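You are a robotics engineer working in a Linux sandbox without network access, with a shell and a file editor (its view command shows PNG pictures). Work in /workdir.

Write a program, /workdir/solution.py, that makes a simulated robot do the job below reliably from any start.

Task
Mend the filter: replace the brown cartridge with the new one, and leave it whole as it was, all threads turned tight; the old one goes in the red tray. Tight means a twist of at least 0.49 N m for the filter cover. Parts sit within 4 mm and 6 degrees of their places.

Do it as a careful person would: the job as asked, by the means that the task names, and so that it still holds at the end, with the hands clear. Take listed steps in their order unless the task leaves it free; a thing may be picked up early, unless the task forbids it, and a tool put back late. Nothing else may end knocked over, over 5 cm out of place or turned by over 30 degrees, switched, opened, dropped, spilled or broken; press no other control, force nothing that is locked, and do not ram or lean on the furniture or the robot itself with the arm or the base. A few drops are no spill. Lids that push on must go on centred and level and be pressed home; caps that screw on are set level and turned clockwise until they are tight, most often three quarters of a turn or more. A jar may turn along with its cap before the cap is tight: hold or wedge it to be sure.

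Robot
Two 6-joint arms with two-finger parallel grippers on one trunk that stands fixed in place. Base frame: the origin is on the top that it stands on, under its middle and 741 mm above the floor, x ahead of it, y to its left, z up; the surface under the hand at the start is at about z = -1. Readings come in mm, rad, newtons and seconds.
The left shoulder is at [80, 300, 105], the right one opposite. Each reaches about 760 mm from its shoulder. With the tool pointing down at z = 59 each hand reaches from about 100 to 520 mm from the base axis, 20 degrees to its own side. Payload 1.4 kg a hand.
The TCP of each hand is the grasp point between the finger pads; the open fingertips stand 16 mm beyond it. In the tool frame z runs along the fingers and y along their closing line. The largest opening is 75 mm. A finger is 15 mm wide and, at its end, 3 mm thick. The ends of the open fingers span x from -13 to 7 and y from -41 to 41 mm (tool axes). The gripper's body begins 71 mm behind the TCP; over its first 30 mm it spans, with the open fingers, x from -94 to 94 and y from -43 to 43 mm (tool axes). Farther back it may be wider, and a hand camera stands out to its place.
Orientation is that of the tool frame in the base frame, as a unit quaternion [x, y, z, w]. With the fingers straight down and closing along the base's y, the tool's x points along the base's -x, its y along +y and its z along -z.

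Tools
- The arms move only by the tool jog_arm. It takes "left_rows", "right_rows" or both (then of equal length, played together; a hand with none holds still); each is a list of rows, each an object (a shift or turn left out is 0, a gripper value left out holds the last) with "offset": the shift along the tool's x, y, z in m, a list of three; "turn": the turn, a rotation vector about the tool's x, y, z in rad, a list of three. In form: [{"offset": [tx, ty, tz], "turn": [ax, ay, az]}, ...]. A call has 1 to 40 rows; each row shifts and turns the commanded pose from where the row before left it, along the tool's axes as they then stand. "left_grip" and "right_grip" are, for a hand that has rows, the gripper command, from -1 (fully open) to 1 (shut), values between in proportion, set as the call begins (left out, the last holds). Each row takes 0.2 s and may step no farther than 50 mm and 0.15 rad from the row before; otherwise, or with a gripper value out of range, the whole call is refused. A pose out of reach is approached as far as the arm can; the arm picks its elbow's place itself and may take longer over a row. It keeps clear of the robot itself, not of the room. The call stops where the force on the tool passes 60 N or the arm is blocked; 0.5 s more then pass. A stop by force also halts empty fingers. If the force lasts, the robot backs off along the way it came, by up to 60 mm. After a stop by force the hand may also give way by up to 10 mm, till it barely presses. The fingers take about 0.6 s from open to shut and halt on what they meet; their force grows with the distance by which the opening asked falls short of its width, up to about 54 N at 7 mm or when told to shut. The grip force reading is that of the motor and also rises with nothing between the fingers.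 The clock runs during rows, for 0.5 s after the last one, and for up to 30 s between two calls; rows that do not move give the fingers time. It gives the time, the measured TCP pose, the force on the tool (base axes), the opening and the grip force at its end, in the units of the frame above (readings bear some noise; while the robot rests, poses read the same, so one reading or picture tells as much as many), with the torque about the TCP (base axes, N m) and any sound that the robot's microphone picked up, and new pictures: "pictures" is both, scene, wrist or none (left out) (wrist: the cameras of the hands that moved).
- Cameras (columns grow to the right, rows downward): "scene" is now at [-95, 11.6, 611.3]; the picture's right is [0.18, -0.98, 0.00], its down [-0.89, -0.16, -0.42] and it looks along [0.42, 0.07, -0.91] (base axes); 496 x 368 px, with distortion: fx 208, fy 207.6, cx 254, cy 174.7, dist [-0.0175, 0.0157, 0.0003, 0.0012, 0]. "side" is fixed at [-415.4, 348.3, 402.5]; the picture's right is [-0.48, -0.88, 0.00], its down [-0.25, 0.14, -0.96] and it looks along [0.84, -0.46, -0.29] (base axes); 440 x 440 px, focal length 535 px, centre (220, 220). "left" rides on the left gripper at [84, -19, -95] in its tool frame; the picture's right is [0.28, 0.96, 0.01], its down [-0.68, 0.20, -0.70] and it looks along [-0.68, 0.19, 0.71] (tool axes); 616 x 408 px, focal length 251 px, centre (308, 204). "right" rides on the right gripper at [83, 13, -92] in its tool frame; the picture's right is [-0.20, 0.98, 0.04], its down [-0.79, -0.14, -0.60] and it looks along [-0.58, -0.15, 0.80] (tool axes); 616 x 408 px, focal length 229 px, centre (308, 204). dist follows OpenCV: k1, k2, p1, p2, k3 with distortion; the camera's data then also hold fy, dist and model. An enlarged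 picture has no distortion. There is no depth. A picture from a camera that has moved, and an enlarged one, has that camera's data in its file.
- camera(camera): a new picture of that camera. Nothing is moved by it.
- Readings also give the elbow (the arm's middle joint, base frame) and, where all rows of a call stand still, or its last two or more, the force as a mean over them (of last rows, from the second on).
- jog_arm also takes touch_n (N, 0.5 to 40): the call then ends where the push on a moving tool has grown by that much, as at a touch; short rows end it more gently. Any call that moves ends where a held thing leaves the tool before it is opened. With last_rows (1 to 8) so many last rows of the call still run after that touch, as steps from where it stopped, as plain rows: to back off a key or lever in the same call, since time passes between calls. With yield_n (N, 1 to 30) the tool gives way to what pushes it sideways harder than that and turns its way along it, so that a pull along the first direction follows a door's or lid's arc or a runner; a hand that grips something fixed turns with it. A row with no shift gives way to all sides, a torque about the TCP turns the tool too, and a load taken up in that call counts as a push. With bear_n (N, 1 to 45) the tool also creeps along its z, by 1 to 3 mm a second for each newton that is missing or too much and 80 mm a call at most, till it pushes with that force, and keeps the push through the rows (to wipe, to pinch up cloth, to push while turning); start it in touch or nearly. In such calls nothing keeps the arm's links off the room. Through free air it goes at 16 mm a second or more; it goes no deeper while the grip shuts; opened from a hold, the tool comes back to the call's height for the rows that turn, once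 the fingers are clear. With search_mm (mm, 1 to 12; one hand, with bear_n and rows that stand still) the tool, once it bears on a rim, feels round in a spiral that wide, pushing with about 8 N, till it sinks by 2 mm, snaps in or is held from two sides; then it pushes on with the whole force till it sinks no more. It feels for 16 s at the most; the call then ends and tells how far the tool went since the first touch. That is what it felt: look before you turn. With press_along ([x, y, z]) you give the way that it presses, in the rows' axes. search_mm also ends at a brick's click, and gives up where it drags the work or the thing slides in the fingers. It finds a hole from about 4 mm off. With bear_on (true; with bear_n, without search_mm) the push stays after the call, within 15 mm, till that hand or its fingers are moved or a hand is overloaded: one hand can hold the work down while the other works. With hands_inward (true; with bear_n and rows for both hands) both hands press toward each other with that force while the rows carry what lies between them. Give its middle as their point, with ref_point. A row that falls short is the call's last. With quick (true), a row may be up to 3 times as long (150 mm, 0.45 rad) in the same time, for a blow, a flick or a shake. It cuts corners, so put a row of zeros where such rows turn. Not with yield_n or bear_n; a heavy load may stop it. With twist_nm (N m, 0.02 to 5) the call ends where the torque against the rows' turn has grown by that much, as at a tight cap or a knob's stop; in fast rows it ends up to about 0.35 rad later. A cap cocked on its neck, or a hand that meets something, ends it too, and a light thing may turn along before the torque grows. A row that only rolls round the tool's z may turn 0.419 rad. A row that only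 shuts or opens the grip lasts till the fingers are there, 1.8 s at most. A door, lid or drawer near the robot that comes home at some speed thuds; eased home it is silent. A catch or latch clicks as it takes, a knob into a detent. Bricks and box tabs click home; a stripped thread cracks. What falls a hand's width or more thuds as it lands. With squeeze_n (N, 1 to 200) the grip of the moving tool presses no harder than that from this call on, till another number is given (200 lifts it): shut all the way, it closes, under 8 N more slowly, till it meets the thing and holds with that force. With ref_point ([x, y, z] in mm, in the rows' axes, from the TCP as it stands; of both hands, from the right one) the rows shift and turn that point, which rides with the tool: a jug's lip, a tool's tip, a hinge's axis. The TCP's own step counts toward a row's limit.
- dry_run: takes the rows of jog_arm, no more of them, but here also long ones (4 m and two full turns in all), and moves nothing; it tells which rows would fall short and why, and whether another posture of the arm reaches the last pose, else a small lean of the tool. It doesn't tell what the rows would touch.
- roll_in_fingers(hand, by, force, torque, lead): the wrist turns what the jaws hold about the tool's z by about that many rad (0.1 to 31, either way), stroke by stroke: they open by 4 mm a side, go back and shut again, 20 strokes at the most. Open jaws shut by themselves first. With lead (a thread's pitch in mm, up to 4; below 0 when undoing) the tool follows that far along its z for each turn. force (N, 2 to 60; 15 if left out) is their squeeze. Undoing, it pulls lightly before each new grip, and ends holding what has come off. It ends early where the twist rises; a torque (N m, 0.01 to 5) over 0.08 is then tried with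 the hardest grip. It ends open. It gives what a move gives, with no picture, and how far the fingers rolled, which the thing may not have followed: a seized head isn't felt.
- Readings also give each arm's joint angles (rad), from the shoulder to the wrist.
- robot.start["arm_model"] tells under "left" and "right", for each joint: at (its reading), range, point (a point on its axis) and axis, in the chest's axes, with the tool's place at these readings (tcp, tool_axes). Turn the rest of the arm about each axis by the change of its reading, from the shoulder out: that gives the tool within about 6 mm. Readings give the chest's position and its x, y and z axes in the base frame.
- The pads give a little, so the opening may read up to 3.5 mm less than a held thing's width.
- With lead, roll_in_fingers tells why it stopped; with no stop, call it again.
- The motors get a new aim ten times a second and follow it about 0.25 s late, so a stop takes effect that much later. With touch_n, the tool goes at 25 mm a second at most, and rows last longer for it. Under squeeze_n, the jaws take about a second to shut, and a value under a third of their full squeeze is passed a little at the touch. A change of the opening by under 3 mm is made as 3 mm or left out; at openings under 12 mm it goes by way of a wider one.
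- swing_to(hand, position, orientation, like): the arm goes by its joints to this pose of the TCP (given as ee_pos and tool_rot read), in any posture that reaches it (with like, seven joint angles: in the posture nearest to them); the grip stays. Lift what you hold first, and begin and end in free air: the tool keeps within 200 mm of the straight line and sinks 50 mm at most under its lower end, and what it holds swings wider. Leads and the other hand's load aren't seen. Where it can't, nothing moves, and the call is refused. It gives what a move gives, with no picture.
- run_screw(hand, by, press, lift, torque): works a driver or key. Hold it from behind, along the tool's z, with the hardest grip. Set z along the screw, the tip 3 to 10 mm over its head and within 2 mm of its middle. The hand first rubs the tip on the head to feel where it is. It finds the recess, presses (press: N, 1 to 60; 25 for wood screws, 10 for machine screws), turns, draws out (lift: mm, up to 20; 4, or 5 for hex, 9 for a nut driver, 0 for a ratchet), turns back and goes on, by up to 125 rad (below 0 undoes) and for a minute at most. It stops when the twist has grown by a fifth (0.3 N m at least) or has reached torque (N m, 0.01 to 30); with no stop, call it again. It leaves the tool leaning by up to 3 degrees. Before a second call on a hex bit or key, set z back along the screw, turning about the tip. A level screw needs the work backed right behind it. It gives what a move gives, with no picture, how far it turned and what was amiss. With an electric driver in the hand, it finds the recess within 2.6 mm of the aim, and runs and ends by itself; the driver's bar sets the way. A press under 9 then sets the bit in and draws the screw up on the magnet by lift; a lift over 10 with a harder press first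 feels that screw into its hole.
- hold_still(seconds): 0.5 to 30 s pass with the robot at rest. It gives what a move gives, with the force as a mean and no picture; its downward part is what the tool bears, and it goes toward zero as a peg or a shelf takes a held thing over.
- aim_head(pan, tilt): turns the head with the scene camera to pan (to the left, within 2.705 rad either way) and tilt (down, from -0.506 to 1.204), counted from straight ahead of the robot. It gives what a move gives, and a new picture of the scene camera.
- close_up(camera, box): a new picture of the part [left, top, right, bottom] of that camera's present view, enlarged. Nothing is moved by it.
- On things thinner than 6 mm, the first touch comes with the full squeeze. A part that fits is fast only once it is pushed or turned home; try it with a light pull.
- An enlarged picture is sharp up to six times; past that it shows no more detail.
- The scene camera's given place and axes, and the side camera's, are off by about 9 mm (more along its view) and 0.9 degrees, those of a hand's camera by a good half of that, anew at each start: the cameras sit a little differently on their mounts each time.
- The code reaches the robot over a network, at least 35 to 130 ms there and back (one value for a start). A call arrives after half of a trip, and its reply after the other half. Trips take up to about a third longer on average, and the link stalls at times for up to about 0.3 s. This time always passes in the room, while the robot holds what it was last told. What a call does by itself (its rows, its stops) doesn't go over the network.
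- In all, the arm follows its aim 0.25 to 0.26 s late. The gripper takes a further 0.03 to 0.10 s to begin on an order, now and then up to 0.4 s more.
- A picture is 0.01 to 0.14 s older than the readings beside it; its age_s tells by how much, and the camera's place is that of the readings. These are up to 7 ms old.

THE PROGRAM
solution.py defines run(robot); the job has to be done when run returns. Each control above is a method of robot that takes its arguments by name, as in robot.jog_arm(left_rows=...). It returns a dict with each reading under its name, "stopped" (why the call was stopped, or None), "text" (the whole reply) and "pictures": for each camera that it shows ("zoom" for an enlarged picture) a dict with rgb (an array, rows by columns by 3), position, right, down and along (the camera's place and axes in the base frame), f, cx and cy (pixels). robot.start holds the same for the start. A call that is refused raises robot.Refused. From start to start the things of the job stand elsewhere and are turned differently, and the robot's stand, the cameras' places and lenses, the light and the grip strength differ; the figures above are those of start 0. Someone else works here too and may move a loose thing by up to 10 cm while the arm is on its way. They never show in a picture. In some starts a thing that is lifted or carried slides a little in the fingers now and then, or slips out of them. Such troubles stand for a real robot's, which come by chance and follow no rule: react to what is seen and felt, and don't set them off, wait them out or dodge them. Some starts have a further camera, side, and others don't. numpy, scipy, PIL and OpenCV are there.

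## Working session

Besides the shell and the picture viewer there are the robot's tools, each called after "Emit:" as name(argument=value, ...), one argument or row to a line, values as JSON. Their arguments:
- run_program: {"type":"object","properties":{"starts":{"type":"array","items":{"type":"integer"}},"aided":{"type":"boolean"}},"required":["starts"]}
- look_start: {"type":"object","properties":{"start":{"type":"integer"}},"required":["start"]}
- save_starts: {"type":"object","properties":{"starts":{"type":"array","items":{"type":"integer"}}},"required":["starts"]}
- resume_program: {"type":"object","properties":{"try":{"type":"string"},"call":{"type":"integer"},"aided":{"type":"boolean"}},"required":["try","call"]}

Start 0 reads:
time_s: 0.0
left_ee_pos: [400.4, 292.1, 130.8]
left_tool_rot: [-0.002, 1.0, -0.009, 0.003]
left_ft_force: [-1.3, 0.1, 0.4]
left_torque: [0.01, -0.01, -0.03]
left_gripper_width: 75.0
left_grip_force: 0.0
left_joint angles: [0.012, 0.44, 0.0, 1.262, 1.435, 1.553, 0.016]
left_elbow: [191.9, 298.0, 344.0]
right_ee_pos: [401.1, -292.2, 135.7]
right_tool_rot: [0.003, 1.0, 0.009, 0.017]
right_ft_force: [-0.3, -0.4, 0.8]
right_torque: [-0.01, 0.02, 0.0]
right_gripper_width: 75.0
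right_grip_force: 0.1
right_joint angles: [0.012, 0.414, 0.0, 1.276, 1.417, 1.553, 0.019]
right_elbow: [186.0, -298.1, 346.9]
chest position: [-0.0, -0.1, 104.9]
chest axes: [[1.0, 0.0, 0.0], [0.0, 1.0, 0.0], [0.0, 0.0, 1.0]]
head pan, tilt: [0.176, 1.136]
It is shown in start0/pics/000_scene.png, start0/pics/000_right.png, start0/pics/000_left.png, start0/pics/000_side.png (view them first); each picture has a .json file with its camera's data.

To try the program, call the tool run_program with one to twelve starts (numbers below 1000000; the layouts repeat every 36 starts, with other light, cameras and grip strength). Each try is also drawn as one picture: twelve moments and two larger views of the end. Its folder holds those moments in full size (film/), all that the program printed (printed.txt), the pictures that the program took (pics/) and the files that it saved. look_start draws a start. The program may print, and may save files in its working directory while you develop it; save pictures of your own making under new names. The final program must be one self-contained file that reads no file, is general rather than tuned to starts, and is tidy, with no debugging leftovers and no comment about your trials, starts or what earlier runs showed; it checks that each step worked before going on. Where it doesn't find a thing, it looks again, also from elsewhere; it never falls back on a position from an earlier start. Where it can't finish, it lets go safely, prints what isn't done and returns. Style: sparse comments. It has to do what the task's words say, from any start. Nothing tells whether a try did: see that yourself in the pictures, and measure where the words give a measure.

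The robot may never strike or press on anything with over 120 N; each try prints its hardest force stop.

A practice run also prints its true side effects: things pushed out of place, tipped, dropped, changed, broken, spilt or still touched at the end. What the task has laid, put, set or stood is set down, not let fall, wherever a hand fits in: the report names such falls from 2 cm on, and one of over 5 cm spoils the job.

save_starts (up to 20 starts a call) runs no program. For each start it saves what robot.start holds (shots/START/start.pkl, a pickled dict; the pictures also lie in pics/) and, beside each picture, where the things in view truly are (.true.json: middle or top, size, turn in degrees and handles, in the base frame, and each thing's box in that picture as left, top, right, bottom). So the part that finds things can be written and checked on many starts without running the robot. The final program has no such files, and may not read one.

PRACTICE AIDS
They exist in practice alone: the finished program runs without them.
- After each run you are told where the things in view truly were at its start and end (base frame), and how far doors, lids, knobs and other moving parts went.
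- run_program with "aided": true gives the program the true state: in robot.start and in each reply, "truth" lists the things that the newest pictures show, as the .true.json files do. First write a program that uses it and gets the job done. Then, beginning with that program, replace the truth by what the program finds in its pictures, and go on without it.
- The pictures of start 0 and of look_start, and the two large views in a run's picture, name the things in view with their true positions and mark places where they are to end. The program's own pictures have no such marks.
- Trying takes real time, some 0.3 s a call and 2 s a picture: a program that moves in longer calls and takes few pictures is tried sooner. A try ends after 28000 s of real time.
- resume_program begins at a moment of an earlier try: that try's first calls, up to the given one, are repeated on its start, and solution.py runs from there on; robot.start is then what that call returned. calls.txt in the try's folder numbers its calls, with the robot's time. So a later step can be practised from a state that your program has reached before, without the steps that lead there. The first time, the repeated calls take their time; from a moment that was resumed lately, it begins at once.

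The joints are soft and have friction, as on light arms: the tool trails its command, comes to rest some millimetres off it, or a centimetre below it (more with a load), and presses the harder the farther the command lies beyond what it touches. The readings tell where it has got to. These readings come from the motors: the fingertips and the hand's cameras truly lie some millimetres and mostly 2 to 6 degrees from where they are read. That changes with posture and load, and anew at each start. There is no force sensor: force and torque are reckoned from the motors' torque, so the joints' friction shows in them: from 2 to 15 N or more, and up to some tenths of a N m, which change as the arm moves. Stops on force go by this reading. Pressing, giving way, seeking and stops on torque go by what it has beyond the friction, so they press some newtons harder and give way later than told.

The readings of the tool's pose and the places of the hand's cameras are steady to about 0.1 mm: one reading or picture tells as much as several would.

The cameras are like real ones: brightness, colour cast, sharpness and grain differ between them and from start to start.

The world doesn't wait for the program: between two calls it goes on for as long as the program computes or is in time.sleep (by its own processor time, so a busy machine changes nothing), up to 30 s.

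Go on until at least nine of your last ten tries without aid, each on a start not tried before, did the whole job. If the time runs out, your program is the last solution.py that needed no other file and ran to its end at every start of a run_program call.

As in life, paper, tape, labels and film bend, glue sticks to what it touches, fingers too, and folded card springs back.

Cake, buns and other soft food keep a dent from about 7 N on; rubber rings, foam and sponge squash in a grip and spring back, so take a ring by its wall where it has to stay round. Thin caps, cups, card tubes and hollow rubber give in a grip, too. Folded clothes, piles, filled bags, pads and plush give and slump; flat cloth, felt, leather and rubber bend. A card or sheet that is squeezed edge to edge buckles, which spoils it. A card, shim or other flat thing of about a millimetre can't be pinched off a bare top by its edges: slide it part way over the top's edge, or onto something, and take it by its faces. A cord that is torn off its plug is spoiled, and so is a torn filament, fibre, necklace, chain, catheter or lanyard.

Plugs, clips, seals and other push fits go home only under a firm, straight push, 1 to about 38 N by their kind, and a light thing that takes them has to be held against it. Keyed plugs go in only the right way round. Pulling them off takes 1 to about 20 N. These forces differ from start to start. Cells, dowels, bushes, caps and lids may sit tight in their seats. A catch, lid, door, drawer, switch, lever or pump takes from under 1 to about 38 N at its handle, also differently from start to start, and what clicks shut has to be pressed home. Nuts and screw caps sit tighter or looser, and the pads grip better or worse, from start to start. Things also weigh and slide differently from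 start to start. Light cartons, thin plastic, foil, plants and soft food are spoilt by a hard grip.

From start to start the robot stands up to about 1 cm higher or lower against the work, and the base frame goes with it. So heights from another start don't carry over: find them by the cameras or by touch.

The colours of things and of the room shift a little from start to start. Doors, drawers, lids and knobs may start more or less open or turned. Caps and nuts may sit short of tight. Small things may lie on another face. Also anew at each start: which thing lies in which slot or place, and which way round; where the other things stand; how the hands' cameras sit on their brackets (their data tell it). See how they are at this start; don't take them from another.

```bash
cd /workdir; ls -laR . | head -50; cat start0/pics/*.json; nproc; free -g; python3 --version
```

```text
.:
total 16
drwxr-xr-x  4 agent agent 4096 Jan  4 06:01 .
drwxr-xr-x 22 root  root  4096 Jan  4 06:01 ..
drwxr-xr-x  2 agent agent 4096 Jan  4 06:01 pics
drwxr-xr-x  3 agent agent 4096 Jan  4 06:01 start0

./pics:
total 8
drwxr-xr-x 2 agent agent 4096 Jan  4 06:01 .
drwxr-xr-x 4 agent agent 4096 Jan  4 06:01 ..

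./start0:
total 12
drwxr-xr-x 3 agent agent 4096 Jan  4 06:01 .
drwxr-xr-x 4 agent agent 4096 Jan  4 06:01 ..
drwxr-xr-x 2 agent agent 4096 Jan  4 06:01 pics

./start0/pics:
total 1168
drwxr-xr-x 2 agent agent   4096 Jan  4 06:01 .
drwxr-xr-x 3 agent agent   4096 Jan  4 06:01 ..
-rw-r--r-- 1 agent agent    195 Jan  1  1970 000_left.json
-rw-r--r-- 1 agent agent 256621 Jan  1  1970 000_left.png
-rw-r--r-- 1 agent agent    197 Jan  1  1970 000_right.json
-rw-r--r-- 1 agent agent 370384 Jan  1  1970 000_right.png
-rw-r--r-- 1 agent agent    271 Jan  1  1970 000_scene.json
-rw-r--r-- 1 agent agent 245958 Jan  1  1970 000_scene.png
-rw-r--r-- 1 agent agent    197 Jan  1  1970 000_side.json
-rw-r--r-- 1 agent agent 290135 Jan  1  1970 000_side.png
{"position": [315.4, 274.4, 226.2], "right": [-0.2801, 0.9595, -0.029], "down": [0.6773, 0.2189, 0.7023], "along": [0.6802, 0.1771, -0.7112], "f": 251.2, "cx": 308.0, "cy": 204.0, "age_s": 0.027}{"position": [314.6, -280.9, 224.8], "right": [0.2071, 0.9782, -0.0135], "down": [0.7651, -0.1533, 0.6254], "along": [0.6097, -0.1399, -0.7801], "f": 228.6, "cx": 308.0, "cy": 204.0, "age_s": 0.02}{"position": [-95.0, 11.6, 611.3], "right": [0.1756, -0.9845, 0.0], "down": [-0.8927, -0.1592, -0.4217], "along": [0.4151, 0.074, -0.9067], "f": 208.0, "cx": 254.0, "cy": 174.7, "fy": 207.6, "dist": [-0.0175, 0.0157, 0.0003, 0.0012, 0], "model": "radial", "age_s": 0.026}{"position": [-415.4, 348.3, 402.5], "right": [-0.4801, -0.8772, 0.0], "down": [-0.2541, 0.1391, -0.9571], "along": [0.8396, -0.4595, -0.2897], "f": 535.3, "cx": 220.0, "cy": 220.0, "age_s": 0.074}2
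               total        used        free      shared  buff/cache   available
Mem:               3           0           3           0           0           3
Swap:              0           0           0
Python 3.13.15
```

View /workdir/start0/pics/000_scene.png

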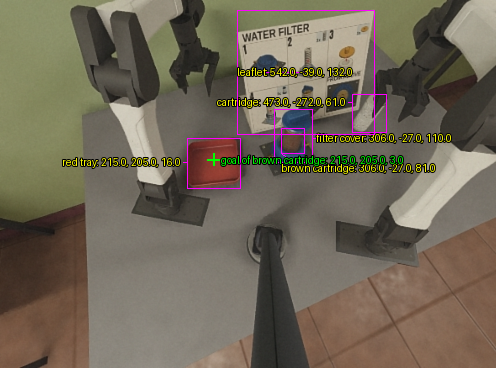

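View /workdir/start0/pics/000_right.png

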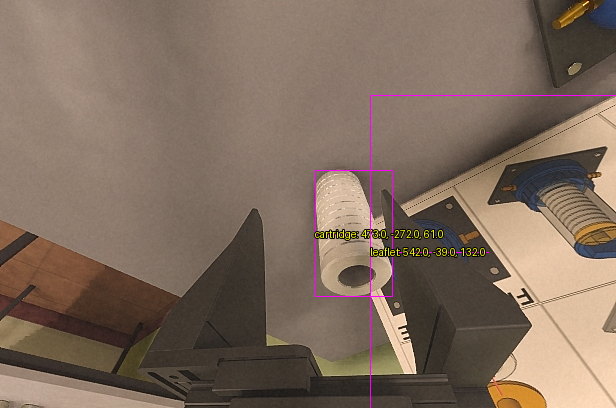

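View /workdir/start0/pics/000_left.png

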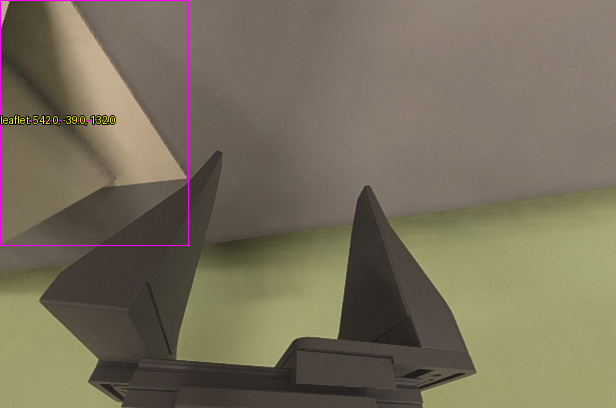

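View /workdir/start0/pics/000_side.png

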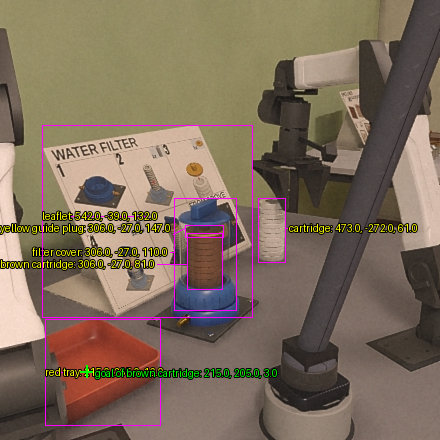

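Emit:
save_starts(
  starts=[0,1,2,3,4,5,6,7,8,9,10,11,12,13,14,15,16,17,18,19],
)

```text
shots/0: start.pkl, pics/000_scene.true.json, pics/000_right.true.json, pics/000_left.true.json, pics/000_side.true.json
shots/1: start.pkl, pics/000_scene.true.json, pics/000_right.true.json, pics/000_left.true.json, pics/000_side.true.json
shots/2: start.pkl, pics/000_scene.true.json, pics/000_right.true.json, pics/000_left.true.json, pics/000_side.true.json
shots/3: start.pkl, pics/000_scene.true.json, pics/000_right.true.json, pics/000_left.true.json, pics/000_side.true.json
shots/4: start.pkl, pics/000_scene.true.json, pics/000_right.true.json, pics/000_left.true.json, pics/000_side.true.json
shots/5: start.pkl, pics/000_scene.true.json, pics/000_right.true.json, pics/000_left.true.json, pics/000_side.true.json
shots/6: start.pkl, pics/000_scene.true.json, pics/000_right.true.json, pics/000_left.true.json, pics/000_side.true.json
shots/7: start.pkl, pics/000_scene.true.json, pics/000_right.true.json, pics/000_left.true.json, pics/000_side.true.json
shots/8: start.pkl, pics/000_scene.true.json, pics/000_right.true.json, pics/000_left.true.json, pics/000_side.true.json
shots/9: start.pkl, pics/000_scene.true.json, pics/000_right.true.json, pics/000_left.true.json, pics/000_side.true.json
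shots/10: start.pkl, pics/000_scene.true.json, pics/000_right.true.json, pics/000_left.true.json, pics/000_side.true.json
shots/11: start.pkl, pics/000_scene.true.json, pics/000_right.true.json, pics/000_left.true.json, pics/000_side.true.json
shots/12: start.pkl, pics/000_scene.true.json, pics/000_right.true.json, pics/000_left.true.json, pics/000_side.true.json
shots/13: start.pkl, pics/000_scene.true.json, pics/000_right.true.json, pics/000_left.true.json, pics/000_side.true.json
start 14: the simulator could not run this start; take another
shots/15: start.pkl, pics/000_scene.true.json, pics/000_right.true.json, pics/000_left.true.json, pics/000_side.true.json
shots/16: start.pkl, pics/000_scene.true.json, pics/000_right.true.json, pics/000_left.true.json, pics/000_side.true.json
shots/17: start.pkl, pics/000_scene.true.json, pics/000_right.true.json, pics/000_left.true.json, pics/000_side.true.json
shots/18: start.pkl, pics/000_scene.true.json, pics/000_right.true.json, pics/000_left.true.json, pics/000_side.true.json
shots/19: start.pkl, pics/000_scene.true.json, pics/000_right.true.json, pics/000_left.true.json, pics/000_side.true.json
```

```bash
cd /workdir; cat > solution.py <<'EOF'
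import numpy as np, pickle
from PIL import Image
def run(robot):
    s = robot.start
    for k, v in s.items():
        if k != 'pictures':
            print(k, v)
    print([m for m in dir(robot) if not m.startswith('_')])
    r = robot.close_up(camera='scene', box=[230, 5, 385, 140])
    print(r['text'])
    r = robot.close_up(camera='scene', box=[235, 25, 305, 90])
    r = robot.close_up(camera='scene', box=[300, 10, 375, 75])
    r = robot.close_up(camera='scene', box=[235, 75, 305, 135])
    r = robot.close_up(camera='scene', box=[300, 60, 375, 125])
    r = robot.close_up(camera='scene', box=[255, 100, 335, 185])
    r = robot.close_up(camera='side', box=[140, 190, 270, 345])
    r = robot.close_up(camera='side', box=[40, 120, 260, 320])
    print({k: (v if k != 'rgb' else v.shape) for k, v in r['pictures']['zoom'].items()})
EOF
```

```text
(no output)
```

Emit:
run_program(
  starts=[0],
  aided=true,
)

```text
start 0: the program ran to its end; ended at 0 s after 8 calls; force stops 0; side effects: none; picture: runs/002_start0/film.png
truly, at the start (base frame, mm): cartridge middle [473.0, -272.0, 61.0], turned -99.0 degrees; yellow guide plug middle [306.0, -27.0, 147.0], turned -58.0 degrees; filter cover middle [306.0, -27.0, 110.0], turned -58.0 degrees; brown cartridge middle [306.0, -27.0, 81.0], turned -58.0 degrees; scrap top [215.0, 205.0, 3.0], turned -73.0 degrees; red tray middle [215.0, 205.0, 16.0], turned -73.0 degrees; leaflet middle [542.0, -39.0, 132.0], turned -64.0 degrees
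truly, at the end (base frame, mm): cartridge middle [473.0, -272.0, 61.0], turned -99.0 degrees; yellow guide plug middle [306.0, -27.0, 147.0], turned -58.0 degrees; filter cover middle [306.0, -27.0, 110.0], turned -58.0 degrees; brown cartridge middle [306.0, -27.0, 81.0], turned -58.0 degrees; scrap top [215.0, 205.0, 3.0], turned -73.0 degrees; red tray middle [215.0, 205.0, 16.0], turned -73.0 degrees; leaflet middle [542.0, -39.0, 132.0], turned -64.0 degrees
_z': [134.0, 161.0]}, {'name': 'filter cover', 'centre': [306.0, -27.0, 110.0], 'size': [99.0, 99.0, 162.0], 'yaw': -58.0, 'tilt': 0, 'foot_top_z': [29.0, 191.0]}, {'name': 'brown cartridge', 'centre': [306.0, -27.0, 81.0], 'size': [55.0, 55.0, 125.0], 'yaw': -58.0, 'tilt': 0, 'foot_top_z': [19.0, 144.0]}, {'name': 'scrap', 'top': [215.0, 205.0, 3.0], 'size': [146.0, 146.0], 'yaw': -73.0}, {'name': 'red tray', 'centre': [215.0, 205.0, 16.0], 'size': [160.0, 160.0, 35.0], 'yaw': -73.0, 'tilt': 0, 'foot_top_z': [-1.0, 34.0]}, {'name': 'leaflet', 'centre': [542.0, -39.0, 132.0], 'size': [420.0, 193.0, 265.0], 'yaw': -64.0, 'tilt': 0, 'foot_top_z': [-1.0, 264.0]}]
arm_model {'left': {'at': [0.01257, 0.44, 0.0, 1.26135, 1.43466, 1.55369, 0.01606], 'range': [[-2.58309, 3.01942], [-1.53589, 2.05949], [0.0, 0.0], [0.03491, 3.05433], [-1.53589, 1.53589], [0.03491, 3.10669], [-2.05949, 2.05949]], 'point': [[60.0, 300.0, -40.9], [80.0, 299.7, 0.0], [80.0, 299.7, 0.0], [192.5, 298.3, 238.9], [443.2, 295.2, 266.4], [483.1, 294.7, 192.7], [443.8, 294.6, 157.2]], 'axis': [[0.0, 0.0, -1.0], [0.0125, 0.9999, 0.0], [0.0, 0.0, 0.0], [0.0125, 0.9999, 0.0], [0.0125, 0.9999, 0.0], [0.9999, -0.0125, 0.0055], [-0.0053, 0.0172, 0.9998]], 'slides': [False, False, False, False, False, False, False], 'tcp': [400.5, 292.2, 25.9], 'tool_axes':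 [[-1.0, -0.0035, -0.0052], [-0.0034, 0.9998, -0.0172], [0.0053, -0.0172, -0.9998]]}, 'right': {'at': [0.01292, 0.41417, 0.0, 1.27496, 1.41651, 1.55404, 0.0192], 'range': [[-2.58309, 3.01942], [-1.53589, 2.05949], [0.0, 0.0], [0.03491, 3.05433], [-1.53589, 1.53589], [0.03491, 3.10669], [-2.05949, 2.05949]], 'point': [[60.0, -300.0, -40.9], [80.0, -299.7, 0.0], [80.0, -299.7, 0.0], [186.2, -298.3, 241.7], [436.6, -295.1, 272.4], [478.7, -294.6, 199.8], [440.5, -294.5, 163.1]], 'axis': [[0.0, 0.0, 1.0], [-0.0129, 0.9999, 0.0], [0.0, 0.0, 0.0], [-0.0129, 0.9999, 0.0], [-0.0129, 0.9999, 0.0], [-0.9993, -0.0129, -0.0359], [0.0357, 0.0172, -0.9992]], 'slides': [False, False, False, False, False, False, False], 'tcp': [401.2, -292.0, 30.7], 'tool_axes': [[-0.9993, 0.0064, -0.0356], [0.0058, 0.9998, 0.0174], [0.0357, 0.0172, -0.9992]]}}
['Refused', 'start']
2.71 times; it has an f, cx and cy of its own
{'position': array([-415.4,  348.3,  402.5]), 'right': array([-0.4801, -0.8772,  0.    ]), 'down': array([-0.2541,  0.1391, -0.9571]), 'along': array([ 0.8396, -0.4595, -0.2897]), 'f': 1070.5, 'cx': 360.0, 'cy': 220.0, 'age_s': 0.055, 'rgb': (440, 440, 3)}
```

```bash
cd /workdir; ls -R runs | head -50; cat runs/002_start0/printed.txt | head -30; cat shots/0/pics/000_side.true.json; ls shots/*/pics
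```

```text
runs:
002_start0

runs/002_start0:
calls.txt
film
film.png
pics
printed.txt
solution.py

runs/002_start0/film:
00_0s.png
01_0s.png
02_0s.png
03_0s.png
04_0s.png
05_0s.png
06_0s.png
07_0s.png
08_0s.png
09_0s.png
10_0s.png
11_0s.png

runs/002_start0/pics:
000_left.json
000_left.png
000_right.json
000_right.png
000_scene.json
000_scene.png
000_side.json
000_side.png
001_zoom.json
001_zoom.png
002_zoom.json
002_zoom.png
003_zoom.json
003_zoom.png
004_zoom.json
004_zoom.png
005_zoom.json
005_zoom.png
006_zoom.json
006_zoom.png
007_zoom.json
007_zoom.png
008_zoom.json
008_zoom.png
stopped None
text time_s: 0.0
left_ee_pos: [400.4, 292.1, 130.8]
left_tool_rot: [-0.002, 1.0, -0.009, 0.003]
left_ft_force: [-1.3, 0.1, 0.4]
left_torque: [0.01, -0.01, -0.03]
left_gripper_width: 75.0
left_grip_force: 0.0
left_joint angles: [0.012, 0.44, 0.0, 1.262, 1.435, 1.553, 0.016]
left_elbow: [191.9, 298.0, 344.0]
right_ee_pos: [401.1, -292.2, 135.7]
right_tool_rot: [0.003, 1.0, 0.009, 0.017]
right_ft_force: [-0.3, -0.4, 0.8]
right_torque: [-0.01, 0.02, 0.0]
right_gripper_width: 75.0
right_grip_force: 0.1
right_joint angles: [0.012, 0.414, 0.0, 1.276, 1.417, 1.553, 0.019]
right_elbow: [186.0, -298.1, 346.9]
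chest position: [-0.0, -0.1, 104.9]
chest axes: [[1.0, 0.0, 0.0], [0.0, 1.0, 0.0], [0.0, 0.0, 1.0]]
head pan, tilt: [0.176, 1.136]
time_s 0.0
left_ee_pos [400.4, 292.1, 130.8]
left_tool_rot [-0.002, 1.0, -0.009, 0.003]
left_ft_force [-1.3, 0.1, 0.4]
left_torque [0.01, -0.01, -0.03]
left_gripper_width 75.0
left_grip_force 0.0
left_joint angles [0.012, 0.44, 0.0, 1.262, 1.435, 1.553, 0.016]
left_elbow [191.9, 298.0, 344.0]
{"time_s": 0.0, "things": [{"name": "cartridge", "centre": [473.0, -272.0, 61.0], "size": [55.0, 55.0, 125.0], "yaw": -99.0, "tilt": 0, "foot_top_z": [-1.0, 124.0], "box": [258, 198, 285, 262]}, {"name": "yellow guide plug", "centre": [306.0, -27.0, 147.0], "size": [60.0, 60.0, 27.0], "yaw": -58.0, "tilt": 0, "foot_top_z": [134.0, 161.0], "box": [185, 225, 223, 237]}, {"name": "filter cover", "centre": [306.0, -27.0, 110.0], "size": [99.0, 99.0, 162.0], "yaw": -58.0, "tilt": 0, "foot_top_z": [29.0, 191.0], "box": [174, 198, 236, 310]}, {"name": "brown cartridge", "centre": [306.0, -27.0, 81.0], "size": [55.0, 55.0, 125.0], "yaw": -58.0, "tilt": 0, "foot_top_z": [19.0, 144.0], "box": [187, 233, 222, 289]}, {"name": "scrap", "top": [215.0, 205.0, 3.0], "size": [146.0, 146.0], "yaw": -73.0}, {"name": "red tray", "centre": [215.0, 205.0, 16.0], "size": [160.0, 160.0, 35.0], "yaw": -73.0, "tilt": 0, "foot_top_z": [-1.0, 34.0], "box": [45, 319, 160, 425]}, {"name": "leaflet", "centre": [542.0, -39.0, 132.0], "size": [420.0, 193.0, 265.0], "yaw": -64.0, "tilt": 0, "foot_top_z": [-1.0, 264.0], "box": [42, 125, 252, 317]}]}shots/0/pics:
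000_left.json
000_left.png
000_left.true.json
000_right.json
000_right.png
000_right.true.json
000_scene.json
000_scene.png
000_scene.true.json
000_side.json
000_side.png
000_side.true.json

shots/1/pics:
000_left.json
000_left.png
000_left.true.json
000_right.json
000_right.png
000_right.true.json
000_scene.json
000_scene.png
000_scene.true.json
000_side.json
000_side.png
000_side.true.json

shots/10/pics:
000_left.json
000_left.png
000_left.true.json
000_right.json
000_right.png
000_right.true.json
000_scene.json
000_scene.png
000_scene.true.json
000_side.json
000_side.png
000_side.true.json

shots/11/pics:
000_left.json
000_left.png
000_left.true.json
000_right.json
000_right.png
000_right.true.json
000_scene.json
000_scene.png
000_scene.true.json
000_side.json
000_side.png
000_side.true.json

shots/12/pics:
000_left.json
000_left.png
000_left.true.json
000_right.json
000_right.png
000_right.true.json
000_scene.json
000_scene.png
000_scene.true.json
000_side.json
000_side.png
000_side.true.json

shots/13/pics:
000_left.json
000_left.png
000_left.true.json
000_right.json
000_right.png
000_right.true.json
000_scene.json
000_scene.png
000_scene.true.json
000_side.json
000_side.png
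000_side.true.json

shots/15/pics:
000_left.json
000_left.png
000_left.true.json
000_right.json
000_right.png
000_right.true.json
000_scene.json
000_scene.png
000_scene.true.json
000_side.json
000_side.png
000_side.true.json

shots/16/pics:
000_left.json
000_left.png
000_left.true.json
000_right.json
000_right.png
000_right.true.json
000_scene.json
000_scene.png
000_scene.true.json
000_side.json
000_side.png
000_side.true.json

shots/17/pics:
000_left.json
000_left.png
000_left.true.json
000_right.json
000_right.png
000_right.true.json
000_scene.json
000_scene.png
000_scene.true.json
000_side.json
000_side.png
000_side.true.json

shots/18/pics:
000_left.json
000_left.png
000_left.true.json
000_right.json
000_right.png
000_right.true.json
000_scene.json
000_scene.png
000_scene.true.json
000_side.json
000_side.png
000_side.true.json

shots/19/pics:
000_left.json
000_left.png
000_left.true.json
000_right.json
000_right.png
000_right.true.json
000_scene.json
000_scene.png
000_scene.true.json
000_side.json
000_side.png
000_side.true.json

shots/2/pics:
000_left.json
000_left.png
000_left.true.json
000_right.json
000_right.png
000_right.true.json
000_scene.json
000_scene.png
000_scene.true.json
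000_side.json
000_side.png
000_side.true.json

shots/3/pics:
000_left.json
000_left.png
000_left.true.json
000_right.json
000_right.png
000_right.true.json
000_scene.json
000_scene.png
000_scene.true.json
000_side.json
000_side.png
000_side.true.json

shots/4/pics:
000_left.json
000_left.png
000_left.true.json
000_right.json
000_right.png
000_right.true.json
000_scene.json
000_scene.png
000_scene.true.json
000_side.json
000_side.png
000_side.true.json

shots/5/pics:
000_left.json
000_left.png
000_left.true.json
000_right.json
000_right.png
000_right.true.json
000_scene.json
000_scene.png
000_scene.true.json
000_side.json
000_side.png
000_side.true.json

shots/6/pics:
000_left.json
000_left.png
000_left.true.json
000_right.json
000_right.png
000_right.true.json
000_scene.json
000_scene.png
000_scene.true.json
000_side.json
000_side.png
000_side.true.json

shots/7/pics:
000_left.json
000_left.png
000_left.true.json
000_right.json
000_right.png
000_right.true.json
000_scene.json
000_scene.png
000_scene.true.json
000_side.json
000_side.png
000_side.true.json

shots/8/pics:
000_left.json
000_left.png
000_left.true.json
000_right.json
000_right.png
000_right.true.json
000_scene.json
000_scene.png
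000_scene.true.json
000_side.json
000_side.png
000_side.true.json

shots/9/pics:
000_left.json
000_left.png
000_left.true.json
000_right.json
000_right.png
000_right.true.json
000_scene.json
000_scene.png
000_scene.true.json
000_side.json
000_side.png
000_side.true.json
```

```bash
cd /workdir; mkdir -p tools tmp; cat > tools/mont.py <<'EOF'
import sys
from PIL import Image, ImageDraw
def mont(files, out, cols, scale=1.0, label=True):
    ims=[Image.open(f).convert('RGB') for f in files]
    w=int(max(i.width for i in ims)*scale); h=int(max(i.height for i in ims)*scale)
    rows=(len(ims)+cols-1)//cols
    M=Image.new('RGB',(w*cols,h*rows))
    for k,(i,f) in enumerate(zip(ims,files)):
        i=i.resize((int(i.width*scale),int(i.height*scale)),Image.LANCZOS)
        if label: ImageDraw.Draw(i).text((3,3),'/'.join(f.split('/')[-3:]).replace('/pics',''),fill=(255,255,0))
        M.paste(i,((k%cols)*w,(k//cols)*h))
    M.save(out)
if __name__=='__main__':
    mont(sys.argv[4:],sys.argv[1],int(sys.argv[2]),float(sys.argv[3]))
EOF
python3 tools/mont.py tmp/a.png 3 1.2 runs/002_start0/pics/00[1-6]_zoom.png; python3 tools/mont.py tmp/b.png 2 1.8 runs/002_start0/pics/00[78]_zoom.png
```

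```text
(no output)
```

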